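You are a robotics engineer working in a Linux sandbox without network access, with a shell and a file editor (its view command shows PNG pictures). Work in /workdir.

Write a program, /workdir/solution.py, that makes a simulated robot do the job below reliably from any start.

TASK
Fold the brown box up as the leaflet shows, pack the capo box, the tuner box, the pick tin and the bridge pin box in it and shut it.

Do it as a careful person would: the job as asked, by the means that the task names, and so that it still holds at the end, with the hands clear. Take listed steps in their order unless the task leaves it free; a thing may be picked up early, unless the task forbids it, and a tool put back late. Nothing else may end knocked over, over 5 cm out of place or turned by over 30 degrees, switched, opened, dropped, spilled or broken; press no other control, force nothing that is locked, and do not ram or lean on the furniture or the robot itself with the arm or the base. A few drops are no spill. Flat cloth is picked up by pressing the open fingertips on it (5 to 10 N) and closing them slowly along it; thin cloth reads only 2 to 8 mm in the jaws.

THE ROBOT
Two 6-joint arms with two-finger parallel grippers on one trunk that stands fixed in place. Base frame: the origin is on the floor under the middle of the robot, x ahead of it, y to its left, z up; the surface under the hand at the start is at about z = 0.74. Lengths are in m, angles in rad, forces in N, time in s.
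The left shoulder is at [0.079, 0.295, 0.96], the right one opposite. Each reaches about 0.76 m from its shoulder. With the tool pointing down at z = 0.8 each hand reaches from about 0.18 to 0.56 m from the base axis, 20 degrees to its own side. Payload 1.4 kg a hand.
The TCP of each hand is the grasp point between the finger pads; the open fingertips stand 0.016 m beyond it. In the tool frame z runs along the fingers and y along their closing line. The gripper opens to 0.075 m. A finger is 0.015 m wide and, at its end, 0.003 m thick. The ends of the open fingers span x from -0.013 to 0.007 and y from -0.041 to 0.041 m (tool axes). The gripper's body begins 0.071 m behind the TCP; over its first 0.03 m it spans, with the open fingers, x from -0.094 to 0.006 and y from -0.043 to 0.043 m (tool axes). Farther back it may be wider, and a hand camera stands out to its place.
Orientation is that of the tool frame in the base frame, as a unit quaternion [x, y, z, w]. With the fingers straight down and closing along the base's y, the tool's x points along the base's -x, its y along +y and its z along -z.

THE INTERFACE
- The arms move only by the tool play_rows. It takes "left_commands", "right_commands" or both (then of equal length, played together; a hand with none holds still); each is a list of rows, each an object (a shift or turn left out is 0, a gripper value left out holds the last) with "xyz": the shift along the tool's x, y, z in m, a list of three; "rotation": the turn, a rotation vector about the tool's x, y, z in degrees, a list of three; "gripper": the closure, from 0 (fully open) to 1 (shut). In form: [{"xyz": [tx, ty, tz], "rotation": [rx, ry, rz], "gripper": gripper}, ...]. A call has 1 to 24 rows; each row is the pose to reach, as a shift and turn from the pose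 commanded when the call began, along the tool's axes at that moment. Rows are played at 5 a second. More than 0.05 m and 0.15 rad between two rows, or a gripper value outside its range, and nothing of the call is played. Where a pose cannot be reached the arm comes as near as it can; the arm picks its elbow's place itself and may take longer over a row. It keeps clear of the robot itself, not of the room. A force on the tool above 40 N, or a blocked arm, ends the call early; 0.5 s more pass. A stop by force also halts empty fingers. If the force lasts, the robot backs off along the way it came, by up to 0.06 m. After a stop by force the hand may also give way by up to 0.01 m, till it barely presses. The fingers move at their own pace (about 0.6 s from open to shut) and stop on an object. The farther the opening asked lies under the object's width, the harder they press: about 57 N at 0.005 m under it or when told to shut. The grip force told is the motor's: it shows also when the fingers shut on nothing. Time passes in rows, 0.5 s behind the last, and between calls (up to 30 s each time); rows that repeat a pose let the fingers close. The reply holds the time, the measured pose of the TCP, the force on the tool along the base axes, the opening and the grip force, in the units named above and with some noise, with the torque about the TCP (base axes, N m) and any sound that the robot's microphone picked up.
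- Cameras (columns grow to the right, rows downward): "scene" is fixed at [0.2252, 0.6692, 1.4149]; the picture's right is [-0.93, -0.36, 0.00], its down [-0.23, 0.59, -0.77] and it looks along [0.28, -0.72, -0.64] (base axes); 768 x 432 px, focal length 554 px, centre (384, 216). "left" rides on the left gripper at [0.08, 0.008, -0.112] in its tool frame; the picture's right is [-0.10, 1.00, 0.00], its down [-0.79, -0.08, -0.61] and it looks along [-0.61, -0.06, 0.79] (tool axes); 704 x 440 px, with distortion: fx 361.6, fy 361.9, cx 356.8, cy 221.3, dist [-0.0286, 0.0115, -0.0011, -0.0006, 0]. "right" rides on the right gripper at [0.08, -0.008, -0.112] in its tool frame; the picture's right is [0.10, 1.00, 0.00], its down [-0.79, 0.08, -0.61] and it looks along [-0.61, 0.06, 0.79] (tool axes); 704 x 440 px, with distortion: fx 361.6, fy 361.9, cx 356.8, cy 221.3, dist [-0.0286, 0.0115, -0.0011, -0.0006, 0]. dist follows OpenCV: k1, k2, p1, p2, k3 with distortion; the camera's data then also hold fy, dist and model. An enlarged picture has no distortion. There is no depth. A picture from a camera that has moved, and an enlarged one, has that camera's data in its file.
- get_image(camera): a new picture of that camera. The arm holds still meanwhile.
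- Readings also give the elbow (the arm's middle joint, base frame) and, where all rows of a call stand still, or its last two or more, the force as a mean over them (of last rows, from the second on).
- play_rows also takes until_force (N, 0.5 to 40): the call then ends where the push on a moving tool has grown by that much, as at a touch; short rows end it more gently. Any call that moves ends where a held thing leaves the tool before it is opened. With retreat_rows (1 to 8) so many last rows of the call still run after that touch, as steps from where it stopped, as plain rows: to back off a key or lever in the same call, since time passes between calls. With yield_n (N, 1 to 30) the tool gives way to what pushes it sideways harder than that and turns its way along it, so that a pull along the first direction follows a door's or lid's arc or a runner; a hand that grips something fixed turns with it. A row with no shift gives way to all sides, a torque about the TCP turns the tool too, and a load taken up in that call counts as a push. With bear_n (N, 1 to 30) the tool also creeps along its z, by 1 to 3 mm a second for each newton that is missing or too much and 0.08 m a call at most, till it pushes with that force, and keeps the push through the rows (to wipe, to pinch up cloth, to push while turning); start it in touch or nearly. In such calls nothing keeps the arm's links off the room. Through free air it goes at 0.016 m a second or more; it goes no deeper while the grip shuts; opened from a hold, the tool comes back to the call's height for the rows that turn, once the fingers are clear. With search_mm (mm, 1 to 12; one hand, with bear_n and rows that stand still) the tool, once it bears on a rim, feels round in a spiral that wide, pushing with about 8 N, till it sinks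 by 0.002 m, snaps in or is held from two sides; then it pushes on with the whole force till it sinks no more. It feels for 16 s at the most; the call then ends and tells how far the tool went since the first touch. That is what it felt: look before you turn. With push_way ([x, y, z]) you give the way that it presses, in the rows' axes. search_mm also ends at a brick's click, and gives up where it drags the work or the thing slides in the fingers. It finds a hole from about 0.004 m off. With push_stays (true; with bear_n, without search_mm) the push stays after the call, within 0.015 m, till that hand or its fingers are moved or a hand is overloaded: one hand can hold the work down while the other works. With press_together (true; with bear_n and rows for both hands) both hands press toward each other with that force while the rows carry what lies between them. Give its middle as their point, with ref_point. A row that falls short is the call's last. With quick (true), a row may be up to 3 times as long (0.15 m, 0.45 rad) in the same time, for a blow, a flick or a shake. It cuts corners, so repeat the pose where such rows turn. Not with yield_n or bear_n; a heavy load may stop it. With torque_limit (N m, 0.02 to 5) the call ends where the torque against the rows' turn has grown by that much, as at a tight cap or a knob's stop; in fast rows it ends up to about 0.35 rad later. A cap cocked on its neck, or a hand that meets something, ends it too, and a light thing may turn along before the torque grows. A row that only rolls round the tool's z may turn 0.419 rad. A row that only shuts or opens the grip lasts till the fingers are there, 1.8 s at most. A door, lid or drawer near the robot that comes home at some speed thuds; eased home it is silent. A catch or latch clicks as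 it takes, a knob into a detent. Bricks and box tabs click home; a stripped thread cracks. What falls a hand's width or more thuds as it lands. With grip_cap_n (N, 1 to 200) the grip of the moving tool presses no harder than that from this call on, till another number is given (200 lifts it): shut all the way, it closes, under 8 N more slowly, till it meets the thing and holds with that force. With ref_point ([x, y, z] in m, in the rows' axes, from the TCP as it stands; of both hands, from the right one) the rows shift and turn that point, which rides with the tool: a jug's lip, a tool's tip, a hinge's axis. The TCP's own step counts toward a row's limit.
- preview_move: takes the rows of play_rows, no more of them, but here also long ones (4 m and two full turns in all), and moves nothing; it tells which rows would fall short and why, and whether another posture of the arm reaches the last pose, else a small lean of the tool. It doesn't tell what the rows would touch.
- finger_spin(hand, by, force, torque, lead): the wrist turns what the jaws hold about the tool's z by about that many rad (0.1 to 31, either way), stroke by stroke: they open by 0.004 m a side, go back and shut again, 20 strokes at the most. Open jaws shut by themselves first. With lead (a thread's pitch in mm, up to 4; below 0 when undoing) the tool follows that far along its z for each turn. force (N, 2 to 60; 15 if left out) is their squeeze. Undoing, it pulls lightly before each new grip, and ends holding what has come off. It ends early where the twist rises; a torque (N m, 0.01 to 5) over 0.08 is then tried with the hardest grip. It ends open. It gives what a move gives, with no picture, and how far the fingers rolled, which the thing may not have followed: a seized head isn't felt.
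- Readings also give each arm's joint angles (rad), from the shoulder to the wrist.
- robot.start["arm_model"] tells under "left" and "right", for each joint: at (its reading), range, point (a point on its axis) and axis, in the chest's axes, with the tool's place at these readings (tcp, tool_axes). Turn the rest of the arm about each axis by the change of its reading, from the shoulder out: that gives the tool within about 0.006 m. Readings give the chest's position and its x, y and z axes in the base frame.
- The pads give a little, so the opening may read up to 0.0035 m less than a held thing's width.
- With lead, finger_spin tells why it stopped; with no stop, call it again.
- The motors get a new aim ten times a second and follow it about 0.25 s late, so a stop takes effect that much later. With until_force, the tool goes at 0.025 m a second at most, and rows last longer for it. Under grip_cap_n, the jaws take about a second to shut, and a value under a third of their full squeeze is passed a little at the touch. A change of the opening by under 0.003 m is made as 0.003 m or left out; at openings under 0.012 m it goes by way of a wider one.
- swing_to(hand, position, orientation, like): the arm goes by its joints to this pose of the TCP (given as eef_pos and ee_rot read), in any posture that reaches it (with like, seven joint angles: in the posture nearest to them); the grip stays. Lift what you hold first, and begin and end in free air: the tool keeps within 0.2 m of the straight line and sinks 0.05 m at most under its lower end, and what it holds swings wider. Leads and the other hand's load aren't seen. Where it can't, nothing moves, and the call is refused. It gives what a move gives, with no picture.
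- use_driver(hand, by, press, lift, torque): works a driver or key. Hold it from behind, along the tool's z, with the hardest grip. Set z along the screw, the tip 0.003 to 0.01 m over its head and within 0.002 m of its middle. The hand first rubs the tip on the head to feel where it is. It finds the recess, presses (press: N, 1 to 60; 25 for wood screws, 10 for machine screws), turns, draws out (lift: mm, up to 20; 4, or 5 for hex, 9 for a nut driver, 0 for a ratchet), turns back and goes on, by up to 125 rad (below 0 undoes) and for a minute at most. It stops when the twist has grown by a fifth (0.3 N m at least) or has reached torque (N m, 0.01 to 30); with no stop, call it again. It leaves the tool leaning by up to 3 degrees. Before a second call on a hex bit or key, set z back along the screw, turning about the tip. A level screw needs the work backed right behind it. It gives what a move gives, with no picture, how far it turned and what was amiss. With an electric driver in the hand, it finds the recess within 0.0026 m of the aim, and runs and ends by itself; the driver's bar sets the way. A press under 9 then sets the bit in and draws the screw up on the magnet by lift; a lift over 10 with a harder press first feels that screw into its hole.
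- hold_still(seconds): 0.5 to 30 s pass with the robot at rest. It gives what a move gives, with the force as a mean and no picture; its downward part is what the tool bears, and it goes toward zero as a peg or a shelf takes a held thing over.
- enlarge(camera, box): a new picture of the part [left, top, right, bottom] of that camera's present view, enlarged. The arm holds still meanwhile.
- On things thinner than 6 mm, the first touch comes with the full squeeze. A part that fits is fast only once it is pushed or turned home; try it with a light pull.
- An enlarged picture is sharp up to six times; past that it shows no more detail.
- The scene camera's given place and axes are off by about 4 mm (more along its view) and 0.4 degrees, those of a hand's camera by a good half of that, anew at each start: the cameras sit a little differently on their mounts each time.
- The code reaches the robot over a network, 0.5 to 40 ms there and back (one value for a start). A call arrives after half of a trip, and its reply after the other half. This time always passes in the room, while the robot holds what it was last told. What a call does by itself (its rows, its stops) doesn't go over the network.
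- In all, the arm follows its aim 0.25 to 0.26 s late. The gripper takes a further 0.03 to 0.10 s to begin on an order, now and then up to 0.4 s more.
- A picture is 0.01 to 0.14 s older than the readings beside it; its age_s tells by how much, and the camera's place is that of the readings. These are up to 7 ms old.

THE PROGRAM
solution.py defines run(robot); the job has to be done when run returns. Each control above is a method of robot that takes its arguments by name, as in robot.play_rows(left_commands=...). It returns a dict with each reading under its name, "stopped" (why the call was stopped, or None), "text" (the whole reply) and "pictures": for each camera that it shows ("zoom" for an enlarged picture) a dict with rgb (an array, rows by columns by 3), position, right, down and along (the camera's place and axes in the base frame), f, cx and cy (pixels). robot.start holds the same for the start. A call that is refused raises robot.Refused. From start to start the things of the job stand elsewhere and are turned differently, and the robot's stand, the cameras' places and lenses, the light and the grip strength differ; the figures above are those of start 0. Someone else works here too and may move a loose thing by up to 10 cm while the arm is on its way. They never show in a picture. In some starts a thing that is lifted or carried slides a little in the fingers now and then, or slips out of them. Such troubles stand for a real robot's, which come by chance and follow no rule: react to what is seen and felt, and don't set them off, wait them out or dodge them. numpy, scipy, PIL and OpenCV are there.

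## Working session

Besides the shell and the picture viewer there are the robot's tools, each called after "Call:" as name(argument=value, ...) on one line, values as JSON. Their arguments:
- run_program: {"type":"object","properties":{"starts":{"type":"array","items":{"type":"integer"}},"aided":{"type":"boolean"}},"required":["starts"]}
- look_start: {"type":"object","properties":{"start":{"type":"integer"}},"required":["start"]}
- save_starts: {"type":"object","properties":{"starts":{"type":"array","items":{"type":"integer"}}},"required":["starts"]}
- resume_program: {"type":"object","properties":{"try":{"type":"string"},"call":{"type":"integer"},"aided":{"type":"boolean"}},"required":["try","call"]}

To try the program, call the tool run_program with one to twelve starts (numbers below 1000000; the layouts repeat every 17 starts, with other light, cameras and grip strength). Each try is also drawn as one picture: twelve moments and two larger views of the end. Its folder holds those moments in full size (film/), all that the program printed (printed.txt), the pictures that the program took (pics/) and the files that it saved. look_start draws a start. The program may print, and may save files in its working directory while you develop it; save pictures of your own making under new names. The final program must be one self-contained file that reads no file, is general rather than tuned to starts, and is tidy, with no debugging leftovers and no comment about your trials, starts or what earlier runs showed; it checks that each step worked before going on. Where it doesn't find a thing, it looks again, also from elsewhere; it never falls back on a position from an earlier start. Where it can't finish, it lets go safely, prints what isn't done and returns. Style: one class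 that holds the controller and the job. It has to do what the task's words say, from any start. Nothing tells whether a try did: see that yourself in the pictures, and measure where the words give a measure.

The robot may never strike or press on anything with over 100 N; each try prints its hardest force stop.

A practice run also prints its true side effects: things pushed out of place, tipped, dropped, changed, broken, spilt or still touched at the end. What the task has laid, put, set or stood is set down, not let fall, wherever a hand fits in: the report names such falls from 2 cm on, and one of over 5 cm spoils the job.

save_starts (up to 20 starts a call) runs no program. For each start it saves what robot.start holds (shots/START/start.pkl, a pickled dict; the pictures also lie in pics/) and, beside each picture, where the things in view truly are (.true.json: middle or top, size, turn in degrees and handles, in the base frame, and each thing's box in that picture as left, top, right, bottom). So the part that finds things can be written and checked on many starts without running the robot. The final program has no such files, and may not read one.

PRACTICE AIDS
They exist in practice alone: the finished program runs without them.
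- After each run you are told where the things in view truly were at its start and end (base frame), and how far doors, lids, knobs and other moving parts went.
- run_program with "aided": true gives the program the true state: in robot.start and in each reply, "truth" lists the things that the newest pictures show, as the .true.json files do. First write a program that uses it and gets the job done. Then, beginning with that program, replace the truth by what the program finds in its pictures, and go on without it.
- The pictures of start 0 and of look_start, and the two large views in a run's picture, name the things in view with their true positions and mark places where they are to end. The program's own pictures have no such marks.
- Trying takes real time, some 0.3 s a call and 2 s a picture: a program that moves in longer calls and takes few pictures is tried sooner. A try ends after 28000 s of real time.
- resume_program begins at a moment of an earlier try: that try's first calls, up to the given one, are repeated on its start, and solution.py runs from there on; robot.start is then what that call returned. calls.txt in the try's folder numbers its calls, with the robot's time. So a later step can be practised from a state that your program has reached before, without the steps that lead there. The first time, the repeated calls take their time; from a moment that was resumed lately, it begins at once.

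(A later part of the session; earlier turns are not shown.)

```bash
cd /workdir && cat fin/2poses.py && sed -n 1,330p fin/3class.py
```

```text
# -------------------------------------------------------------- the left hand's poses on the box (mm)
def on_floor(z, v=22):
    """A fingertip on the floor."""
    return at((0, v, z), lean(31, 10))


def on_blank_edge(tilt, out=0, up=0):
    """A pad on the edge of the flat blank, which is tipped up about the far side's crease."""
    v, z = (216.5 + out) * rot("z", tilt)[:2, 0]
    return at((-20, v - 86.5, z + up), lean(6 - tilt / 4, 3 + 0.4 * tilt), CORNER + (0, OPEN / 2000, 0))


def on_side(angle, force):
    """The outer finger under a side wall, folding it."""
    gap, folds = np.interp(angle, (30, 70, 109, 135), (24, 14, 14, 20)), {"side": angle}
    t = against("side", folds, (0, 118), lean(np.interp(angle, (15, 90, 140, 160), (52, 35, 30, 22)), 12), gap, 1)
    return to(moved(t, z=max(0, 6 - 1000 * carry(t, TIP + (0, gap / 2000, 0))[2])), force * inward("side", folds), gap)


def on_ear(name, angle, force=0, clear=0, up=0):
    """The shut fingers on an ear of the upright side wall."""
    folds = {"side": 86, name: angle}
    u, leaning, spins = (105, (8, 19), (0, 50, 60)) if name == "bear" else (-105, (6, 10), (105, 75, 60))
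    t = against(name, folds, (u, 112), lean(*leaning, np.interp(angle, (0, 90, 150), spins)), clear=clear)
    return to(moved(t, z=up), force * inward(name, folds), 0)


def beside_wall(angle, force=0, clear=0, up=0):
    """The shut fingers on the outside of the upright side wall."""
    t = against("side", {"side": angle}, (0, 112), lean(8, 15), clear=clear)
    return to(moved(t, z=up), force * inward("side", {"side": angle}), 0)


def side_grip(u=40, tilt=0):
    """Jaws across the upright side wall; tilt tips the box up about that wall's foot."""
    return folded("side", {"side": 89 - tilt}) @ at((u, 108.5, HALF), rot("x", -90) @ lean(0, 21))


def inner_grip(front=0, top=0, inner=0):
    return folded("inner", {"front": front, "top": top, "inner": inner}) @ at((-142, 46, HALF), rot("y", -90) @ lean(22, 0, 90))


def profile(front, top, inner, high, low):
    """Outer points (u, z): that high on the front wall, its top's two corners, that far along the inner wall."""
    folds = {"front": front, "top": top, "inner": inner}
    spots = (("front", -69.1 - high), ("front", -114.1), ("top", -120.9), ("inner", -120.9 - low))
    return np.array([1000 * carry(folded(name, folds), (u / 1000, 0, 0))[::2] for name, u in spots])


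def jaws(point, tilt, gap, push=SLACK):
    """Jaws across the front wall, the rear fingertip at a point (u, z)."""
    return to(at((point[0], 42, point[1]), rot("y", -tilt) @ lean(18, 0, 90), TIP + (0, gap / 2000, 0)), push, gap)


def raising(front, force=0, clear=0):
    """The shut fingers under the front wall."""
    points, (across, along) = profile(front, 2, 57, 36, 0), rot("z", 27).T[:2, :2]
    tip = points[0] + across * (((points[:3] - points[0]) @ across - (2.5, 3.5, 4)).min() - clear)
    return jaws(tip + max(0, 8 - tip[1]) * along / along[1], 27, 0, force * rot("y", -min(35, 90 - front))[:, 0])


def rolling(front, top, inner, tilt, loose, push=SLACK, clear=0):
    """One finger before the front wall and one on the inner wall."""
    points, total = profile(front, top, inner, 0, 30), front + top + inner
    across, wall, face = (rot("z", angle)[:2, 0] for angle in (tilt, 90 - front, 90 - total))
    tip = points[3] - face * (clear + 2.5 * max(0, np.sin(np.radians(total - tilt))))
    return jaws(tip, tilt, max(0, (tip - points[0]) @ wall / (across @ wall) + loose), push)


def on_top(z, force=0, v=50):
    """The shut fingers over the top of the rolled front wall."""
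    return to(at((-63, v, z), lean(22, 3)), (0.1 * force, -0.15 * force, -force), 0)


def front_grip():
    return at((-65.7, 55, 22), lean(30, -2, 90))


def lid_grip(name, folds, spot, side=42, off=0):
    """Jaws across the lid or one of its flaps, coming from the side."""
    return folded(name, folds) @ at((*spot, HALF + off), rot("y", 90) @ lean(side, 0, 90))


def under_lid(back, lid, force=0):
    """The lower finger under the lid's wing, raising the back wall."""
    folds, share = {"back": back, "lid": lid}, np.clip((back + lid - 15) / 70, 0, 1)
    axes = blend(pose(r=lean(52, 18)), pose(r=lean(42, 0, 90)), share)[:3, :3]
    return to(against("wing", folds, (165 + 23 * share, 100), axes, 32, 1), force * inward("wing", folds), 32)


def behind_lid(back, lid, clear=0):
    """The upper finger behind the lid; the farther back that leans, the more the pose spares the arm's reach."""
    front, gap = (np.interp(back, (38, 63), ends) for ends in ((15, 0), (20, OPEN)))
    return to(against("lid", {"back": back, "lid": lid}, (178, 24), lean(57, front, 15), gap, -1, clear), gap=gap)


def straddling(back, lid):
    """Open jaws with one finger behind the back wall and the other on the lid."""
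    folds, points = {"back": back, "lid": lid}, finger_points(OPEN, (-1,))
    poses = [against("back", folds, (105, 32), lean(57, 0, spin), OPEN, 1) for spin in range(0, 90, 2)]
    return poses[max(0, np.argmax([standoff("lid", folds, carry(t, points)) < 0 for t in poses]) - 1)]


def shoehorn(u, z):
    """The shut fingers as a wall for the tuck's edge to slide down on; it overhangs while the tuck still points at it."""
    side, front = (np.interp(u, (-86, -72, -56), angles) for angles in ((42, 36, 25), (-20, -10, 10)))
    return at((u, -22, z), lean(side, front, 90))


def on_lid(lid, clear=0):
    return against("lid", {"back": 90, "lid": lid}, (226, 0), lean(22, 20, 90), clear=clear)


class BoxPacker:
    def __init__(self, robot):
        self.robot, self.last = robot, robot.start
        self.command = {s: links(s, self.joints(s))[-1] for s in HAND}
        self.mount = {s: inv(self.command[s]) @ camera_pose(self.last["pictures"][HAND[s]]) for s in HAND}
        self.errors = {s: np.zeros(15) for s in HAND}  # of the joints (6), the camera's mount (6) and the shoulder's place (3)
        self.goal, self.push = dict(self.command), {s: np.zeros(6) for s in HAND}
        self.gap = {s: self.opening(s) for s in HAND}
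        self.box, self.folds, self.seen, self.worked = lying(0.4, 0, 0), dict.fromkeys(CREASES, 0.0), np.zeros(len(CREASES)), ()
        self.clicks, self.lifted = 0, {}  # lifted: where a hand can set down what it carries
        self.stages = ["tray_steps", "lid_steps", "packing_steps", "shutting_steps"]
        self.views, self.things, self.table_edge = [], {}, 0
        self.tries, self.runs = [], []  # the steps that were begun, and those that ran through

    # ------------------------------------------------------------------------------------- the arms
    def joints(self, s):
        return np.delete(np.array(self.last[HAND[s] + "_joint angles"]), 2)

    def opening(self, s):
        return 1000 * self.last[HAND[s] + "_finger_gap"]

    def lag(self, s):
        return joints_for(s, self.command[s])[0] - self.joints(s)

    def posture(self, s):
        """The joint angles with their flex and play."""
        return self.joints(s) + FLEX * torques(s, self.joints(s))[0] - PLAY * np.tanh(self.lag(s) / 0.003)

    def tool(self, s):
        """Where the tool truly is."""
        return corrected(s, self.posture(s), self.errors[s])

    def motors(self, s, t):
        """The joint readings at which the tool truly has this pose, and their margin."""
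        q, margin = joints_for(s, pose(-self.errors[s][12:]) @ t)
        return q - self.errors[s][:6] - FLEX * torques(s, q)[0], margin

    def placed(self, s, t):
        return self.box @ mirrored(s, t)

    def local(self, s, t):
        return mirrored(s, inv(self.box) @ t)

    def here(self, s):
        return self.local(s, self.goal[s])

    def miss(self, s):
        """How far (mm, box frame) the fingertips lie off their goal."""
        return 1000 * (carry(self.local(s, self.tool(s)), TIP) - carry(self.here(s), TIP))

    def call(self, control, **arguments):
        try:
            reply = getattr(self.robot, control)(**arguments)
        except self.robot.Refused as refusal:
            raise RuntimeError(refusal)
        self.last = {**self.last, **reply}
        self.clicks += reply["text"].partition("heard")[2].count("click")
        return reply

    def rows(self, s, commands):
        steps = [between(self.command[s], t) for t in commands]
        return [{"xyz": step[:3].tolist(), "rotation": np.degrees(step[3:]).tolist()} for step in steps]

    def play(self, rows, gaps):
        """Plays poses and openings. Card may slide out of the jaws; any other stop is trouble."""
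        while any(rows.values()):
            rows, gaps = self.in_short_rows(rows, gaps)
            commands = {s: self.rows(s, rows[s][:24]) for s in rows}
            for s in gaps:
                for row, gap in zip(commands[s], gaps[s]):
                    row["gripper"] = float(np.clip(1 - gap / OPEN, 0, 1))
            reply, played = self.call("play_rows", **{HAND[s] + "_commands": commands[s] for s in rows}), 24
            self.command.update({s: rows[s][:24][-1] for s in rows})
            if reply["stopped"] or "short by" in reply["text"]:
                self.command = {s: links(s, self.joints(s))[-1] for s in HAND}
                if self.lifted or "left the tool" not in (reply["stopped"] or ""):
                    raise RuntimeError(reply["stopped"] or "a pose was out of reach")
                played, count = int(reply["stopped"].split()[3]) - 1, len(next(iter(rows.values())))
                rows = {s: rows.get(s) or [self.aim(s, self.goal[s], self.push[s])] * count for s in HAND}
                gaps = {s: gaps.get(s) or [self.gap[s]] * count for s in HAND}
            rows, gaps = ({s: values[played:] for s, values in table.items()} for table in (rows, gaps))

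    def in_short_rows(self, rows, gaps):
        """Halves the steps that are too long for one row."""
        k = 0
        while k < len(next(iter(rows.values()))):
            before = {s: rows[s][k - 1] if k else self.command[s] for s in rows}
            if max(max(np.linalg.norm(between(before[s], rows[s][k]).reshape(2, 3), axis=1) / (0.048, 0.147)) for s in rows) < 1:
                k += 1
                continue
            for s in rows:
                rows[s].insert(k, blend(before[s], rows[s][k], 0.5))
            for values in gaps.values():
                values.insert(k, values[max(k - 1, 0)])
        return rows, gaps

    def aim(self, s, t, push, lead=0):
        """The command that brings the soft arm to a pose and makes it push there; lead gets moving joints over their friction."""
        q = self.motors(s, t)[0]
        weight, load = torques(s, q, push)
        if push.any():
            load *= STRAIN / max(STRAIN, np.linalg.norm(between(links(s, q)[-1], links(s, q + load / GAIN)[-1])[:3]))
        return within(s, q + load / GAIN + SAG[0] + SAG[1] * weight + lead * (0.9 * (STICK[0] + STICK[1] * abs(weight)) + PLAY))

    def move(self, s, mine, others=(), step=15, swing=0.09, rest=0):
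        """Leads this hand and the other through way points (box frame), by at most step (mm) and swing (rad) a row."""
        paths = {hand: list(path) for hand, path in ((s, mine), (-s, others)) if len(path)}
        legs, states = max(map(len, paths.values())), {}
        for hand, path in paths.items():
            states[hand] = [(self.goal[hand], self.push[hand], self.gap[hand])]
            for point in path + [to()] * (legs - len(path)):
                goal, push, gap = point if isinstance(point, tuple) else to(point)
                if push is not None:
                    push = (np.r_[push, 0, 0, 0][:6] * (1, hand, 1, hand, 1, hand)).reshape(2, 3) @ self.box[:3, :3].T
                new = (None if goal is None else self.placed(hand, goal), None if push is None else push.ravel(), gap)
                states[hand].append(tuple(old if value is None else value for old, value in zip(states[hand][-1], new)))
        counts = np.ones(legs)
        for hand, path in states.items():
            for k, (a, b) in enumerate(zip(path, path[1:])):
                shift, angle = np.linalg.norm(between(a[0], b[0]).reshape(2, 3), axis=1)
                elbows = [max(0.55, self.motors(hand, state[0])[0][2]) for state in (a, b)]  # a stretched arm must go slowly
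                counts[k] = max(counts[k], 1000 * shift / step, angle / swing, np.linalg.norm(a[1] - b[1]) / 2, abs(a[2] - b[2]) / 25,
                                np.ptp(elbows) / np.interp(min(elbows), (0.6, 1.2), (0.05, 0.25)))
        rows, gaps = {}, {}
        for hand, path in states.items():
            rows[hand], openings, before, lead = [], [], self.joints(hand), np.zeros(6)
            for a, b, count in zip(path, path[1:], np.ceil(counts - 1e-6)):
                for share in np.arange(1, count + 1) / count:
                    goal, push = blend(a[0], b[0], share), a[1] + share * (b[1] - a[1])
                    q = self.motors(hand, goal)[0]
                    moving = abs(q - before) > 0.0015
                    lead, before = np.where(moving, np.sign(q - before), lead / 2), np.where(moving, q, before)
                    rows[hand].append(self.aim(hand, goal, push, lead))
                    openings.append(a[2] + share * (b[2] - a[2]))
            rows[hand] += [self.aim(hand, goal, push, 0.6 * lead)] * rest
            if any(state[2] != self.gap[hand] for state in path):
                gaps[hand] = openings + openings[-1:] * rest
            self.goal[hand], self.push[hand], self.gap[hand] = path[-1]
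        self.play(rows, gaps)

    def way(self, s, t, count=0):
        """Poses (box frame) by which a hand gets to another one, turning all its joints evenly."""
        start, end = (joints_for(s, goal)[0] for goal in (self.goal[s], self.placed(s, t)))
        return [self.local(s, links(s, q)[-1]) for q in np.linspace(start, end, 1 + (count or 1 + int(max(abs(end - start)) / 0.4)))[1:]]

    def travel(self, s, mine, others=None):
        """Goes through free air to a way point for this hand and one for the other."""
        points = {hand: point if isinstance(point, tuple) else to(point) for hand, point in ((s, mine), (-s, others)) if point is not None}
        self.move(s, *([to(t, SLACK, gap) for t in self.way(hand, goal, 4 * (len(points) - 1))] for hand, (goal, _, gap) in points.items()),
                  step=35, swing=0.14, rest=1)

    def reaches(self, s, path):
        """Whether the robot would lead a hand through these poses, with a little room to spare toward its body."""
        commands = [self.aim(s, moved(self.placed(s, t), u=-10, z=-10), np.zeros(6)) for t in self.way(s, path[0]) + path[1:]]
        return "short by" not in self.call("preview_move", **{HAND[s] + "_commands": self.rows(s, commands)})["text"]

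    def swing(self, s, t):
        """Sends an arm by its joints to a pose (box frame), whatever it was told before."""
        command = self.aim(s, self.placed(s, t), np.zeros(6))
        self.call("swing_to", hand=HAND[s], position=command[:3, 3].tolist(), orientation=Rotation.from_matrix(command[:3, :3]).as_quat().tolist(),
                  like=np.insert(joints_for(s, command)[0], 2, 0).tolist())
        self.command[s], self.goal[s], self.push[s] = command, self.placed(s, t), np.zeros(6)

    def settle(self, *hands):
        """Coaxes free hands to within a millimetre of their goals."""
        for _ in range(5):
            rows = {}
            for s in hands:
                if np.linalg.norm(carry(self.tool(s), TIP) - carry(self.goal[s], TIP)) > 0.001:
                    off, weight = self.motors(s, self.goal[s])[0] - self.motors(s, self.tool(s))[0], torques(s, self.joints(s))[0]
                    edge = np.sign(off) * (SAG[0] + SAG[1] * weight) + 0.85 * (STICK[0] + STICK[1] * abs(weight))
                    lead = np.sign(off) * np.maximum(edge, np.sign(off) * self.lag(s))
                    rows[s] = [within(s, self.joints(s) + np.where(abs(off) > 0.001, off + lead, self.lag(s)))]
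            self.play(rows, {})

    def grip(self, s, what=None, thickness=0, force=200):
        """Shuts the jaws with at most that force, and makes sure that they hold something that thick (mm)."""
        self.call("play_rows", grip_cap_n=force, **{HAND[s] + "_commands": [{"gripper": 1.0}] * 2})
        self.gap[s] = 0
        if what:
            self.holds(s, what, thickness)

    def holds(self, s, what, thickness):
        if not max(1, thickness - 4.5) < self.opening(s) < thickness + 4:
            raise RuntimeError(f"the {what} is not in the {HAND[s]} hand")

    def let_go(self):
        """Slackens both hands; each then sets down what it carries, opens, and draws back, or else sideways, out of the work."""
        lifted, self.lifted = self.lifted, {}
        for s in HAND:
            self.goal[s], self.push[s], self.gap[s] = self.tool(s), np.zeros(6), self.opening(s)
        with suppress(RuntimeError):
            self.move(1, [to(), to()], [to(), to()])
        stuck = sorted(HAND, key=lambda hand: (hand in lifted, -self.goal[hand][2, 3]))
        for s in stuck * 2:
            if s not in stuck:
                continue
            with suppress(RuntimeError):
                if s in lifted and self.opening(s) > 1:
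                    place = lifted.pop(s)
                    self.move(s, [moved(place, z=1000 * max(0, (self.here(s) - place)[2, 3])), place], rest=1)
            self.goal[s] = self.tool(s)
            back = drawn_back(self.here(s), 55)
            if carry(self.placed(s, back), hand_points(self.gap[s] + 24))[:, 0].min() < BODY:
                back = moved(self.here(s), v=90, z=5) if self.here(s)[1, 3] < 0.09 else moved(self.here(s), z=55)
            with suppress(RuntimeError):
                self.move(s, [to(gap=min(OPEN, self.gap[s] + 24)), to(), to(), back, moved(back, v=20, z=40)])
                self.travel(s, self.lookout(s))
                stuck.remove(s)
        for s in HAND:
            with suppress(RuntimeError):
                self.swing(s, self.lookout(s))

    # ---------------------------------------------------------------------------------- the cameras
    def view(self, s):
        """A new picture of a hand's camera (0: the scene's), with the arms blanked out."""
        name = HAND.get(s, "scene")
        picture = self.call("get_image", camera=name)["pictures"][name]
        view = view_of(picture, self.tool(s) @ nudged(self.mount[s], self.errors[s][6:12]) if s else camera_pose(picture))
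        for hand in HAND:
            tool = self.tool(hand)
            for (a, b), radius in zip(*shell(hand, joints_for(hand, tool)[0], self.opening(hand))):
                for point in np.linspace(a, b, 12):
                    depth = carry(inv(view["pose"]), point)[2]
                    if depth > 1.5 * radius + 0.01:
                        spot = np.clip(pixels(view, point), -4000, 4000).astype(int).tolist()
                        cv2.circle(view["free"], spot, int(view["focal"][0] * radius / depth) + 3, 0, -1)
            for finger in (1, -1):
                points = carry(tool, finger_points(self.opening(hand), (finger,)))
                if carry(inv(view["pose"]), points)[:, 2].min() > 0.02:
                    fill(view["free"], hull(pixels(view, points)), 0)
        for kind in ("card", "bare", "other"):
            view[kind] *= view["free"]
        return view

    def calibrate(self):
        """Learns each arm's joint errors and camera mount from views of the flat blank and from touches on it."""
        self.box, parked = lying(0, 0, 0), at((220, 430, 220), lean(10, 10, 20))
        for s in HAND:
            self.swing(s, parked)
        self.travel(1, *[to(viewing((420, 20, 15), lean(18, 10, 60), 420), gap=0)] * 2)
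        x, y, yaw, _ = max((find_blank(self.view(s)) for s in HAND), key=lambda match: match[3])
        self.travel(-1, parked)
        flat, spread = panel_frames(np.eye(4), {}), np.repeat([0.05, 0.002, 0.005, 0.006], [6, 3, 3, 3])
        blank, sights, touches, numbers = np.array([x, y, yaw]), [], [], np.zeros(33)

        def meaning(numbers):
            return lying(*blank + numbers[:3] * (0.05, 0.05, 5)), dict(zip(HAND, numbers[3:].reshape(2, -1) * spread))

        def errors(numbers):
            box, arms = meaning(numbers)
            return np.concatenate([weight @ between(box @ seen, corrected(s, q, arms[s]) @ nudged(self.mount[s], arms[s][6:12]))
                                   for s, q, seen, weight in sights]
                                  + [[(carry(corrected(s, q, arms[s]), finger_points(0))[:, 2].min() - TOUCH) / 0.0006 for s, q in touches], numbers])
        for s in HAND:
            for u, v, *leaning in CALIBRATION:
                self.travel(s, to(viewing((420 + u, 500 * s * y + v, 0), lean(*leaning), 300), gap=0))
                view = self.view(s)
                guess = inv(lying(*find_blank(view)[:3])) @ view["pose"]
                scale = np.repeat([0.03, 0.08], 3)
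                step, sureness, (found, sought) = fitted(lambda n: ([{**view, "pose": nudged(guess, n)}], flat), np.zeros(6), scale, (24, 16, 8, 4, 2))
                if found.sum() > max(60, 0.7 * sought.sum()):
                    doubt = np.linalg.inv(sureness) * np.outer(scale, scale) + np.diag(np.repeat([0.0006, 0.002], 3) ** 2)
                    sights.append((s, self.posture(s), nudged(guess, step), np.linalg.inv(np.linalg.cholesky(doubt))))
                    numbers = least_squares(errors, numbers, loss="soft_l1", f_scale=2).x
                    self.errors = meaning(numbers)[1]
            self.travel(s, parked)
        good = np.linalg.norm(errors(numbers)[:-33].reshape(-1, 6), axis=1) < 7
        if any(sum(ok for ok, sight in zip(good, sights) if sight[0] == s) < 6 for s in HAND):
            raise RuntimeError("the views of the blank do not agree")
        self.box = meaning(numbers)[0]
        for axes in (lean(45, 12), lean(20, 5, 90)):
            spot = at((400 - 1000 * self.box[0, 3], 76, 0), axes)
            self.travel(1, *[to(moved(spot, z=50), gap=0)] * 2)
            self.move(1, *[[moved(spot, z=15), to(spot, (0, 0, -3))]] * 2, step=10, rest=2)
            touches += [(s, self.posture(s)) for s in HAND]
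            self.move(1, *[[to(moved(spot, z=15), SLACK), moved(spot, z=50)]] * 2, step=20)
        self.box, self.errors = meaning(least_squares(errors, numbers, loss="soft_l1", f_scale=2).x)
        # The views hardly tell how far ahead it all lies; on that the motors' readings are taken at their word.
        ahead = np.mean([links(s, self.joints(s))[-1][0, 3] - self.tool(s)[0, 3] for s in HAND]) - 0.002
        for s in HAND:
            self.errors[s][12] += ahead
            self.goal[s] = self.tool(s)
        self.box[0, 3] += ahead
        self.table_edge = self.box[0, 3] - 0.165

    def lookout(self, s, side=22, far=380):
        """A pose from which a hand sees the whole box."""
        middle = 1000 * carry(self.box, (0.03, 0, 0)) * (1, s, 0)
        return self.local(s, lying(0, 0, 0) @ mirrored(s, viewing((np.clip(middle[0], 370, 480), middle[1] + 20, 15), lean(side, 10, 60), far)))

    def look(self):
        """Finds the box and the angles of its creases anew, starting from what they should be and from what they were."""
        for side, far in ((22, 380), (10, 420), (32, 420)):
            self.travel(1, *(to(self.lookout(s, side, far), gap=0) for s in HAND))
            views = [self.view(s) for s in HAND]
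            belief = np.r_[place_of(self.box), [self.folds[crease] for crease in CREASES]]
            lost = far > 380
            loose = np.array([int(name in self.worked or lost and (not self.clicks or name in "back lid wing tuck")) for name, _ in CREASES])

            former = np.where(loose, self.seen, belief[3:])

            def frames(numbers):
                return panel_frames(lying(*numbers[:3]), dict(zip(CREASES, numbers[3:])))

            def score(numbers):
                return covered(views, frames(numbers)) - 0.5 * min(abs(numbers - belief)[3:].sum(), 70 + abs(numbers[3:] - former).sum())
            places = belief[:3] + np.mgrid[-3:4, -3:4, -3:4].reshape(3, -1).T * (0.04, 0.04, 20) if lost else [belief[:3]]
            rough = max(places, key=lambda place: score(np.r_[place, belief[3:]]))
            rough = searched(lambda place: score(np.r_[place, belief[3:]]), rough, (0.015, 0.015, 5), [[]] * 3)
            rough = max((searched(score, np.r_[rough, folds], np.r_[0.005, 0.005, 2, 6 * loose], [[]] * 3 + [[0, 20, 45, 70, 90] * k for k in loose])
                         for folds in (belief[3:], former)), key=score)
            numbers, _, (found, sought) = fitted(
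                lambda n: ([{**view, "pose": nudged(view["pose"], step)} for view, step in zip(views, n[-12:].reshape(2, 6))], frames(n)),
                np.r_[rough, np.zeros(12)], np.r_[0.005, 0.005, 2, 2 + 3 * loose, np.tile(np.repeat([0.001, 0.003], 3), 2)], (6, 4, 3, 2))
            if found.sum() > max(80, 0.7 * sought.sum()):
                box = lying(*numbers[:3])
                self.things.update({name: (box @ inv(self.box) @ place, size) for name, (place, size) in self.things.items() if self.packed(name)})
                self.box, self.seen, self.views = box, numbers[3:-12], views
                self.folds = dict(zip(CREASES, self.seen))
                return
        raise RuntimeError("the box is not to be seen")

    def expect(self, s=0, **folds):
        """Notes the angles at which creases should now stand."""
        self.folds.update({(name, s if (name, s) in CREASES else 0): angle for name, angle in folds.items()})

    def fold(self, name, s=0):
```

```bash
cd /workdir && sed -n 330,640p fin/3class.py
```

```text
    def fold(self, name, s=0):
        return self.folds[name, s]

    def lid_folds(self, **others):
        return {"back": self.fold("back"), "lid": self.fold("lid"), **others}

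    # -------------------------------------------------------------------------------------- folding
    def under_body(self):
        """How far (mm) the flat blank's front end reaches in under the robot's body."""
        return 1000 * (BODY - carry(self.box, [(-0.165, v, 0) for v in (-0.08, 0.08)])[:, 0].min())

    def slide_blank(self, mm):
        """Drags the flat blank away from the robot, under a fingertip of each hand; it follows them about half the way."""
        spot = moved(on_floor(4, 60), u=350 - 1000 * self.box[0, 3])
        self.travel(1, *[to(moved(spot, z=60), gap=0)] * 2)
        self.move(1, *[[moved(spot, z=10), to(spot, (0, 0, -4))]] * 2, rest=1)
        self.box = moved(self.box, u=2 * mm)
        self.move(1, *[[to(spot, (3, 0, -4))]] * 2, step=10, rest=2)
        self.move(1, *[[to(moved(spot, z=6), SLACK), moved(spot, z=50)]] * 2)
        self.box = moved(self.box, u=-mm)

    def tip_blank(self, s):
        """Pins the far side wall down and tips the blank up by its near edge: that creases the far side and lifts the near one."""
        def pin(z):
            return at((-20, 102, z), lean(33, 0, 90), CORNER)

        def tipping(tilt):
            squeeze, lift = np.interp(tilt, (0, 15), (4.5, 9)), np.interp(tilt, (0, 20), (0, 1.8))
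            return to(on_blank_edge(tilt), rot("x", tilt) @ (0, -squeeze, lift))
        if self.fold("side", -s) > 55:
            self.take_side(-s, to(on_blank_edge(0, 8, 70), gap=OPEN), 0)
            self.move(-s, [side_grip(0, 9)], swing=0.04)
            return
        self.travel(s, to(on_blank_edge(0, 8, 70), gap=OPEN), to(pin(70), gap=OPEN))
        if self.fold("side", -s) > 10:
            self.move(-s, [pin(15), pin(3), to(push=(0, 0, -22))], step=10)
            return
        self.move(s, [on_blank_edge(0, 7, 15)], [pin(15)], rest=1)
        self.settle(1, -1)
        self.move(s, [on_blank_edge(0, 4), to(push=(0, 0, -4))], [pin(3), to(push=(0, 0, -22))], step=6)
        self.move(s, [to(on_blank_edge(0), (0, -4.5, -4))], step=2, rest=1)
        self.move(s, [tipping(tilt) for tilt in (0.5, 2, 5, *range(9, 46, 4), 39, 33, 27, 21)])
        self.move(s, [to(on_blank_edge(19), SLACK), on_blank_edge(19, 25)])
        self.expect(-s, side=18)

    def fold_side(self, s):
        """Folds a side wall well past upright, so that it springs back to upright; works where along it the arms reach best."""
        middle = self.box
        self.box = middle @ pose((np.clip(0.39 - middle[0, 3], -0.04, 0.045), 0, 0))
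        try:
            self.turn_side(s)
        finally:
            self.box = middle

    def turn_side(self, s):
        def under(v, z):
            return at((0, v, z), lean(52, 12), TIP + (0, 0.013, 0))
        hold, start = [on_floor(4), to(push=(0, 0, -20))], max(34, self.fold("side", s))
        if self.fold("side", s) < (20 if self.again() else 9):
            self.tip_blank(s)
            self.move(s, [to(under(150, 50), gap=24), under(140, 12), under(116, 10)], swing=0.14)
            self.move(-s, [to(None, SLACK, max(40, self.gap[-s])), to(), moved(self.here(-s), z=50), to(on_floor(56), gap=0), *hold])
        else:
            self.travel(s, to(under(150, 80), gap=24), to(on_floor(80), gap=0))
            low = 4.5 + min(15, max(0, self.fold("side", s) - 15) / 4)
            self.move(s, [under(137, 16), under(137, low + 2)], [on_floor(13), *hold], step=20)
            self.move(s, [under(137, low)])
            self.settle(s)
            self.move(s, [under(128, low + 0.5), under(120, low + 3)], step=5)
        angles = (*np.arange(start, 95, 8), 98, 109, 120, 131, 142, 150, 157)
        self.move(s, [on_side(angle, np.interp(angle, (90, 130, 142, 157), (5, 7, 11, 23))) for angle in angles], rest=2)
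        for force in (27, 30):
            if carry(self.tool(s), TIP)[2] > TABLE + 0.0145:
                self.move(s, [on_side(157, force)], rest=2)
        self.move(s, [on_side(angle, max(0, angle - 90) / 10) for angle in (130, 115, 100, 88)] + [moved(on_side(85, 0)[0], v=15, z=30)])
        self.move(s, [moved(self.here(s), z=30)], [to(push=SLACK), on_floor(75, 40)], step=25)
        self.expect(s, side=88, **{ear: -30 for ear in ("fear", "bear") if self.fold(ear, s) < 30})

    def fold_ears(self, s):
        """Turns both ears of a side wall in, well past square, and stands the wall up again."""
        ears = [name for name in ("fear", "bear") if self.fold(name, s) < 68]
        starts = {name: min(self.fold(name, s), 40) - 18 for name in ears}
        self.travel(s, on_ear(ears[0], starts[ears[0]], 0, 10, 55) if ears else beside_wall(70, 0, 10, 55), to(on_floor(80), gap=0))
        self.move(-s, [on_floor(13), on_floor(4), to(push=(0, 0, -12))], step=25)
        for name, start in starts.items():
            self.move(s, [on_ear(name, start, 0, 10, 45), on_ear(name, start, 0, 8)], step=30, swing=0.14)
            self.move(s, [on_ear(name, angle, np.interp(angle, (-30, 20, 60, 160), (0.5, 1.5, 1.2, 1.3)))
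                          for angle in np.linspace(start + 20, 160, 10)], swing=0.14, rest=1)
            self.move(s, [on_ear(name, angle) for angle in (120, 95, 70)] + [on_ear(name, 65, up=45)], step=30, swing=0.14)
            self.expect(s, **{name: 85})
        self.move(s, [beside_wall(70, 0, 10, 40), beside_wall(70, 0, 8), beside_wall(92, 3)], step=25, swing=0.14, rest=1)
        self.move(s, [beside_wall(80, 0, 5), beside_wall(80, 0, 5, 55)], [to(), to(push=SLACK), on_floor(75, 40)], step=25)
        self.expect(s, side=87)

    def take_side(self, s, other=None, u=40):
        """Takes the box by a side wall, while the other hand goes to a way point."""
        self.travel(s, to(drawn_back(side_grip(u), 65), gap=30 if self.clicks else 40), other)
        self.move(s, [side_grip(u)], step=25)
        self.grip(s, "side wall", 2.8)

    def arch(self, s):
        """Lifts the box by a side wall, so that the other hand gets at the flat front end; creases the back wall against the table."""
        def arched(pitch, back=0):
            """The floor with its front raised and the back wall folded, drawn nearer, while the tuck's end rests on the table."""
            hinge, nearer = np.array([69, 0, HALF]) / 1000, 2 * pitch + (1000 * self.box[0, 3] - ahead) * min(1, pitch / 32)
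            return moved(pose(hinge, rot("y", pitch)) @ pose(-hinge), u=-nearer, z=207 * np.sin(np.radians(pitch - back)))
        for ahead in (382, 392, 402, 412):
            waiting = moved(drawn_back(arched(32) @ inner_grip(), 10), v=75)
            if self.reaches(-s, [waiting, *(arched(*angles) @ inner_grip() for angles in ((32, 0), (41, 32), (48, 48)))]):
                break
        self.take_side(s, to(waiting, gap=68))
        self.box[0, 3], self.lifted = max(self.box[0, 3], ROLLING), {s: side_grip()}
        self.move(s, [arched(pitch) @ side_grip(tilt=sag) for pitch, sag in ((10, 7), (20, 10), (32, 11))], step=20, rest=1)
        self.holds(s, "side wall", 2.8)
        self.move(-s, [drawn_back(arched(32) @ inner_grip(), mm) for mm in (10, 0)], step=30, swing=0.14)
        self.grip(-s, "inner wall", 2.8)
        arch = [arched(34, 14), arched(41, 32), arched(48, 48)]
        self.move(-s, [to(t @ inner_grip(), (1, 0, 1.5)) for t in arch], [to(t @ side_grip(), (-1, 0, -4)) for t in arch], step=12, rest=1)
        lower = [(arched(pitch, pitch), top, inner) for pitch, top, inner in ((38, 11, 13), (25, 12, 35), (12, 13, 57), (0, 13, 72))]
        self.move(-s, [to(t @ inner_grip(0, top, inner), (0, 0, -2, 0, 0.3)) for t, top, inner in lower],
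                  [to(t @ side_grip(), SLACK) for t, _, _ in lower], step=12)
        self.lifted = {}

    def crease_ends(self, s):
        """This hand holds a side wall; the other takes the inner wall by its faces, and creases it and the front wall."""
        front, top, inner = (self.fold(name) for name in ("front", "top", "inner"))
        if front + top + inner < 35:
            self.arch(s)
            self.expect(back=13)
        else:
            standing = inner_grip(front, top, max(inner, 65 - front - top))
            self.take_side(s, to(drawn_back(standing, 50), gap=44))
            self.move(-s, [standing], step=20)
            self.grip(-s, "inner wall", 2.8)
        self.move(-s, [to(inner_grip(0, 12, inner), (0, 0, -8, 0, 0.2)) for inner in (80, 92, 108)], [to(push=(0, 0, -12))], rest=1)
        self.move(-s, [to(inner_grip(0, 6, 72), (0, 0, -2, 0, 0.05))]
                  + [to(inner_grip(front, 3, 61 - front / 7), 4.5 * inward("front", {"front": front})) for front in (5, 15, 30, 45, 58, 70)], rest=1)
        end = inner_grip(33, 2, 58)
        self.move(-s, [to(end, SLACK), to(gap=40), to(), drawn_back(end, 50)])
        self.move(s, [to(push=SLACK), to(gap=40), to(), drawn_back(side_grip(), 65)], [moved(self.here(-s), v=30, z=30)], step=20)
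        self.expect(front=25, inner=59)

    def roll_front(self, s):
        """Raises the front wall and rolls the inner wall down over the ears; a wall that is curled already is taken from above."""
        start, curled = max(27, self.fold("front") + 5), self.fold("top") + self.fold("inner") > 88
        below = (jaws((-50, 60), 27, 70) if curled else raising(start, 0, 8))[0]
        self.take_side(-s, to(moved(below, u=max(0, 1000 * (ROLLING - self.box[0, 3])) - 10, z=80), gap=0))
        self.box[0, 3] = max(self.box[0, 3], ROLLING)
        self.move(-s, [side_grip()])
        self.grip(s)
        if curled:
            self.move(s, [to(gap=70), moved(below, u=-5, z=25), below], [to(push=(0, -1, -12))], step=20)
            self.move(s, [jaws((-10, 65), 27, 70, (2, 0, 0))], step=10, rest=1)
            self.move(s, [jaws((-37, 57), 27, 38, (2, 0, 0))], step=10, rest=3)
        else:
            self.move(s, [moved(below, u=-10, z=12), below], step=20)
            steps = [(front, 1 + front / 17) for front in np.linspace(start + 2, 88, 5)]
            self.move(s, [raising(front, force) for front, force in steps], [to(push=(-force / 2, -1, -12)) for _, force in steps], rest=1)
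            self.move(s, [raising(75, 1), raising(50), raising(40), rolling(45, 1, 57, 25, 12, clear=12)], [to(push=(0, -1, -12))], step=20)
        for step in ((52, 1, 60, 25, 12, (1, 0, 0)), (70, 2, 72, 25, 12, (2, 0, -1)), (86, 4, 88, 22, 6, (1.5, 0, -3)),
                     (89, 8, 108, 20, 1, (1, 0, -4)), (90, 12, 125, 18, 0, (2, 0, -4)), (90, 25, 135, 12, -1, (3, 0, -4, 0, 0.05)),
                     (90, 60, 118, 4, -2, (3, 0, -3, 0, 0.08))):
            if step[0] > 88 or not curled:
                self.move(s, [rolling(*step)], rest=1)
        self.grip(s, "front wall", 10)
        self.move(-s, [to(push=SLACK), to(gap=40), to(), drawn_back(side_grip(), 65)], [to(push=(0, 0, -5))], step=20)
        self.press_tabs(s)

    def latch(self, s):
        """Takes the rolled front wall between the jaws again, to press its tabs home."""
        self.travel(s, jaws((-25, 80), 0, 65), on_top(90, v=90))
        self.move(s, [jaws((-25, 18), 0, 65), jaws((-52, 16), -3, 24)], rest=1)
        self.press_tabs(s)

    def press_tabs(self, s):
        """The other hand presses on the wall's top, while this one squeezes the inner wall's foot over the slots."""
        self.box = self.box @ pose((np.clip(carry(self.local(s, self.tool(s)), TIP)[0] + 0.0657, -0.006, 0.006), 0, 0))
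        self.move(-s, [on_top(80), on_top(60)], [jaws((-59.5, 15), -3, 12.5)], step=25, swing=0.14)
        self.settle(-s)
        self.move(-s, [on_top(52, 4), on_top(49, 26)], rest=1)
        for force in (10, 20, 35, 60):
            self.grip(s, force=force)
            self.move(-s, [to()], rest=2)
            if not self.clicks:
                self.move(s, [to(gap=15.5)], rest=3)
            if self.clicks:
                break
        self.move(s, [jaws((-45, 18), 0, 30), jaws((-25, 22), 0, 60)], [on_top(49, 8)], rest=1)
        self.move(s, [moved(jaws((-25, 80), 0, 60)[0], v=30)], [on_top(50), on_top(90, v=80)], step=20)
        self.expect(**dict(front=89, top=82, inner=97) if self.clicks else dict(front=54, top=40, inner=75))

    def take_front(self, s, other=None):
        """Holds the box down by its front wall, while the other hand goes to a way point."""
        self.travel(s, to(moved(front_grip(), z=60), gap=40), other)
        self.move(s, [front_grip()], step=20)
        self.grip(s, "front wall", 9.6, force=12)
        self.move(s, [to(push=(0, 0, -8))])

    def leave_front(self, s, others=()):
        self.move(s, [to(push=SLACK), to(gap=40), to(), to(), moved(front_grip(), z=60)], others, step=20)

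    def station(self):
        """A free place nearby that suits the steps to come, with the front crease still on the table; and how much better it is."""
        now, (low, high) = place_of(self.box), np.array(STATIONS[self.clicks > 0])
        points = np.vstack([carry(frame, points + 0.008 * ways)[::3] for frame, (points, ways) in zip(panel_frames(np.eye(4), self.folds), RIMS)])
        points = points[(points[:, 2] < 0.022) & (points[:, 0] > -0.075)]

        def merit(place):
            overhang = self.table_edge + (0.08 if self.clicks else 0.13) - place[0]
            return -((np.maximum(low - place, 0) * (2000, 300, 3) + np.maximum(place - high, 0) * (700, 300, 3)).sum()
                     + abs(place - now) @ (30, 30, 0.2) + 5000 * max(0, overhang)
                     + 3 * cluttered(self.views, carry(lying(*place), points)).sum())
        best = searched(merit, now, (0.015, 0.015, 4), [[]] * 3)
        return lying(*best), merit(best) - merit(now)

    def shift(self, s):
        """Carries the box by a side wall, just off the table, to its station."""
        goal = self.station()[0]
        self.take_side(s, u=0)
        self.move(s, [moved(side_grip(0), z=8)])
        self.box = goal
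        self.move(s, [moved(side_grip(0), z=8), side_grip(0)], step=12, swing=0.06, rest=1)
        self.move(s, [to(gap=30), to(), drawn_back(side_grip(0), 65)], step=20)

    def raise_lid(self, s):
        """Raises the back wall by the lid's wing, then creases the lid."""
        def clamp(back, lid, push, off=0):
            return to(lid_grip("lid", {"back": back, "lid": lid}, (188, 66), off=off), push)
        back, lid = self.fold("back"), max(0, self.fold("lid"))
        outside = moved(under_lid(back, lid)[0], v=40)
        self.take_front(-s, to(moved(outside, z=60), gap=32))
        self.move(s, [outside], step=25)
        self.move(s, [under_lid(back, lid)], step=12, rest=1)
        self.move(s, [under_lid(angle, lid, 1.5) for angle in np.linspace(back + 7, 88 - lid, 6)], swing=0.14, rest=1)
        self.move(s, [clamp(86 - lid, lid, None, 13), clamp(88 - lid, lid, (-1.5, 0, 0))])
        self.grip(s, "lid", 2.8)
        self.move(s, [clamp(89, 6, (-2.5, 0, 0))], rest=1)
        self.move(s, [clamp(*folds, (-1, 0, -1, 0, -0.1)) for folds in ((80, 25), (65, 50), (52, 72), (45, 94))], rest=1)
        self.move(s, [clamp(44, 48, SLACK), to(gap=40), to(), moved(clamp(44, 48, SLACK)[0], v=80)])
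        self.leave_front(-s)
        self.expect(back=43, lid=47)

    def fold_wing(self, s):
        """The other hand clamps the lid; this one turns the wing in by its faces, then sweeps and pinches it flat."""
        def wing(angle, v=104, off=0):
            return lid_grip("wing", {**upright, "wing": angle}, (188, v), 42 if off else 60, off)

        def fork(v, depth, gap, force=0):
            return to(wing(0, v, depth - gap / 2), (0, -force, 0), gap)
        spots, side, most = (((188, 140), (188, 66)), 42, 118) if self.fold("wing", -s) < 30 else (((252, 88), (221, 57)), 38, 113)
        start, upright = self.fold("wing", s), self.lid_folds(lid=max(self.fold("lid"), 90 - self.fold("back")))
        clamp = lid_grip("lid", upright, spots[1], side)
        ready, near = (pose(lid_grip("lid", self.lid_folds(), spot, side)[:3, 3], clamp[:3, :3]) for spot in spots)
        self.travel(s, to(wing(min(start, 50), 145), gap=40), to(ready, gap=30))
        self.move(-s, [near], step=20)
        self.settle(-s)
        self.grip(-s, "lid", 2.8)
        self.move(-s, [clamp])
        if start < 45:
            self.move(s, [wing(start)], step=25)
            self.grip(s, "wing", 2.8)
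            self.move(s, [wing(angle) for angle in np.linspace(start, most, 6)[1:]], swing=0.14, rest=1)
            self.move(s, [wing(95), wing(68), to(gap=24), wing(68, 138)], step=20, swing=0.14)
        self.move(s, [wing(35, 145), fork(128, 20, 32), to(), fork(108, 20, 32)], step=20, swing=0.14)
        self.settle(s)
        for *where, force in ((87, 20, 32, 4), (74, 20, 29, 8), (60, 20, 23, 9), (52, 18, 20, 6), (52, 13.1, 14.5, 1)):
            self.move(s, [fork(*where, force)], [to(push=(0, -force, 0))], step=12, rest=1)
        self.move(s, [to(wing(0, 56, 21), SLACK, 60), to(), wing(0, 125, 21)], [to(push=SLACK)], rest=1)
        self.move(-s, [near, to(gap=30), to(), ready])
        self.expect(s, wing=92)

    def fold_tuck(self, s):
        """Turns the tuck in by its faces, with the lid leaned back and under a light pull."""
        def tuck(back, lid, angle):
            return lid_grip("tuck", {"back": back, "lid": lid, "tuck": angle}, (256, 48), 62)
        back, lid, start = self.fold("back"), self.fold("lid"), self.fold("tuck")
        self.take_front(-s, to(drawn_back(tuck(back, lid, start), 45), gap=40))
        self.move(s, [tuck(back, lid, start)], step=25)
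        self.grip(s, "tuck", 2.8)
        steps = ((0, 0, 20, 0), (1, 10, 50, 1.5), (2, 18, 80, 2.5), (2, 24, 112, 3))
        steps = [(tuck(back - b, lid - l, angle), pull) for b, l, angle, pull in steps if angle > start]
        self.move(s, [to(t, (0.3 * pull, 0, pull, 0, -0.2)) for t, pull in steps], [to(push=(-pull, 0, -8)) for _, pull in steps], swing=0.14, rest=1)
        end = tuck(back, lid - 2, 60)
        self.move(s, [to(tuck(back - 1, lid - 12, 85), (0, 0, 1.5)), to(end, SLACK), to(gap=24), drawn_back(end, 45)],
                  [to(push=(-1, 0, -8)), to(push=(0, 0, -8))], step=20, swing=0.14)
        self.leave_front(-s, [moved(self.here(s), v=30)])
        self.expect(tuck=50)

    def square_front(self, s):
        """Presses the rolled front wall's top down square, now that no hand needs to hold it any more."""
        self.travel(s, on_top(90, v=8))
        self.move(s, [on_top(60, v=8)], step=25)
        self.settle(s)
        self.move(s, [on_top(52, 4, 8), on_top(49, 26, 8), to(push=(9, -4, -30))], rest=2)
        self.move(s, [on_top(50, v=8), on_top(90, v=8)])

    def shut(self, s):
        """This hand brings back wall and lid over; the other stops the box, guides the tuck in and presses the lid down."""
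        stop, (first, _, gap) = against("front", {"front": 90}, (-104, -28), lean(22, 35, 90)), behind_lid(self.fold("back"), self.fold("lid"), 8)
        self.travel(s, to(moved(first, u=-5, v=100, z=10), gap=gap), to(moved(stop, u=-20, z=60), gap=0))
        self.move(s, [first], [moved(stop, u=-8), stop], step=20)
        self.settle(-s)
        self.move(s, [behind_lid(48, 45), behind_lid(55, 50), behind_lid(63, 55)], rest=1)
        for back, lid, force, down in ((75, 48, 2, 1), (90, 44, 5, 1), (90, 66, 5, 2.5)):
            self.move(s, [to(straddling(back, lid), (-force, 0, -down))], [to(push=(force, 0, 0))], rest=1)
        self.move(s, [to(push=(-1.5, 0, -2.5))], [to(push=SLACK), moved(stop, u=-27, z=15), shoehorn(-104, 66)], swing=0.14)
        self.settle(-s)
        self.guide_tuck(s)
        self.move(-s, [on_lid(74, 8), on_lid(82), to(on_lid(89), (0, 0, -1))], [to(), to(push=SLACK), moved(self.here(s), z=20)], rest=2)
        if self.miss(-s)[2] > 1:
            self.move(-s, [to(push=(0, 0, -4))], rest=2)
```

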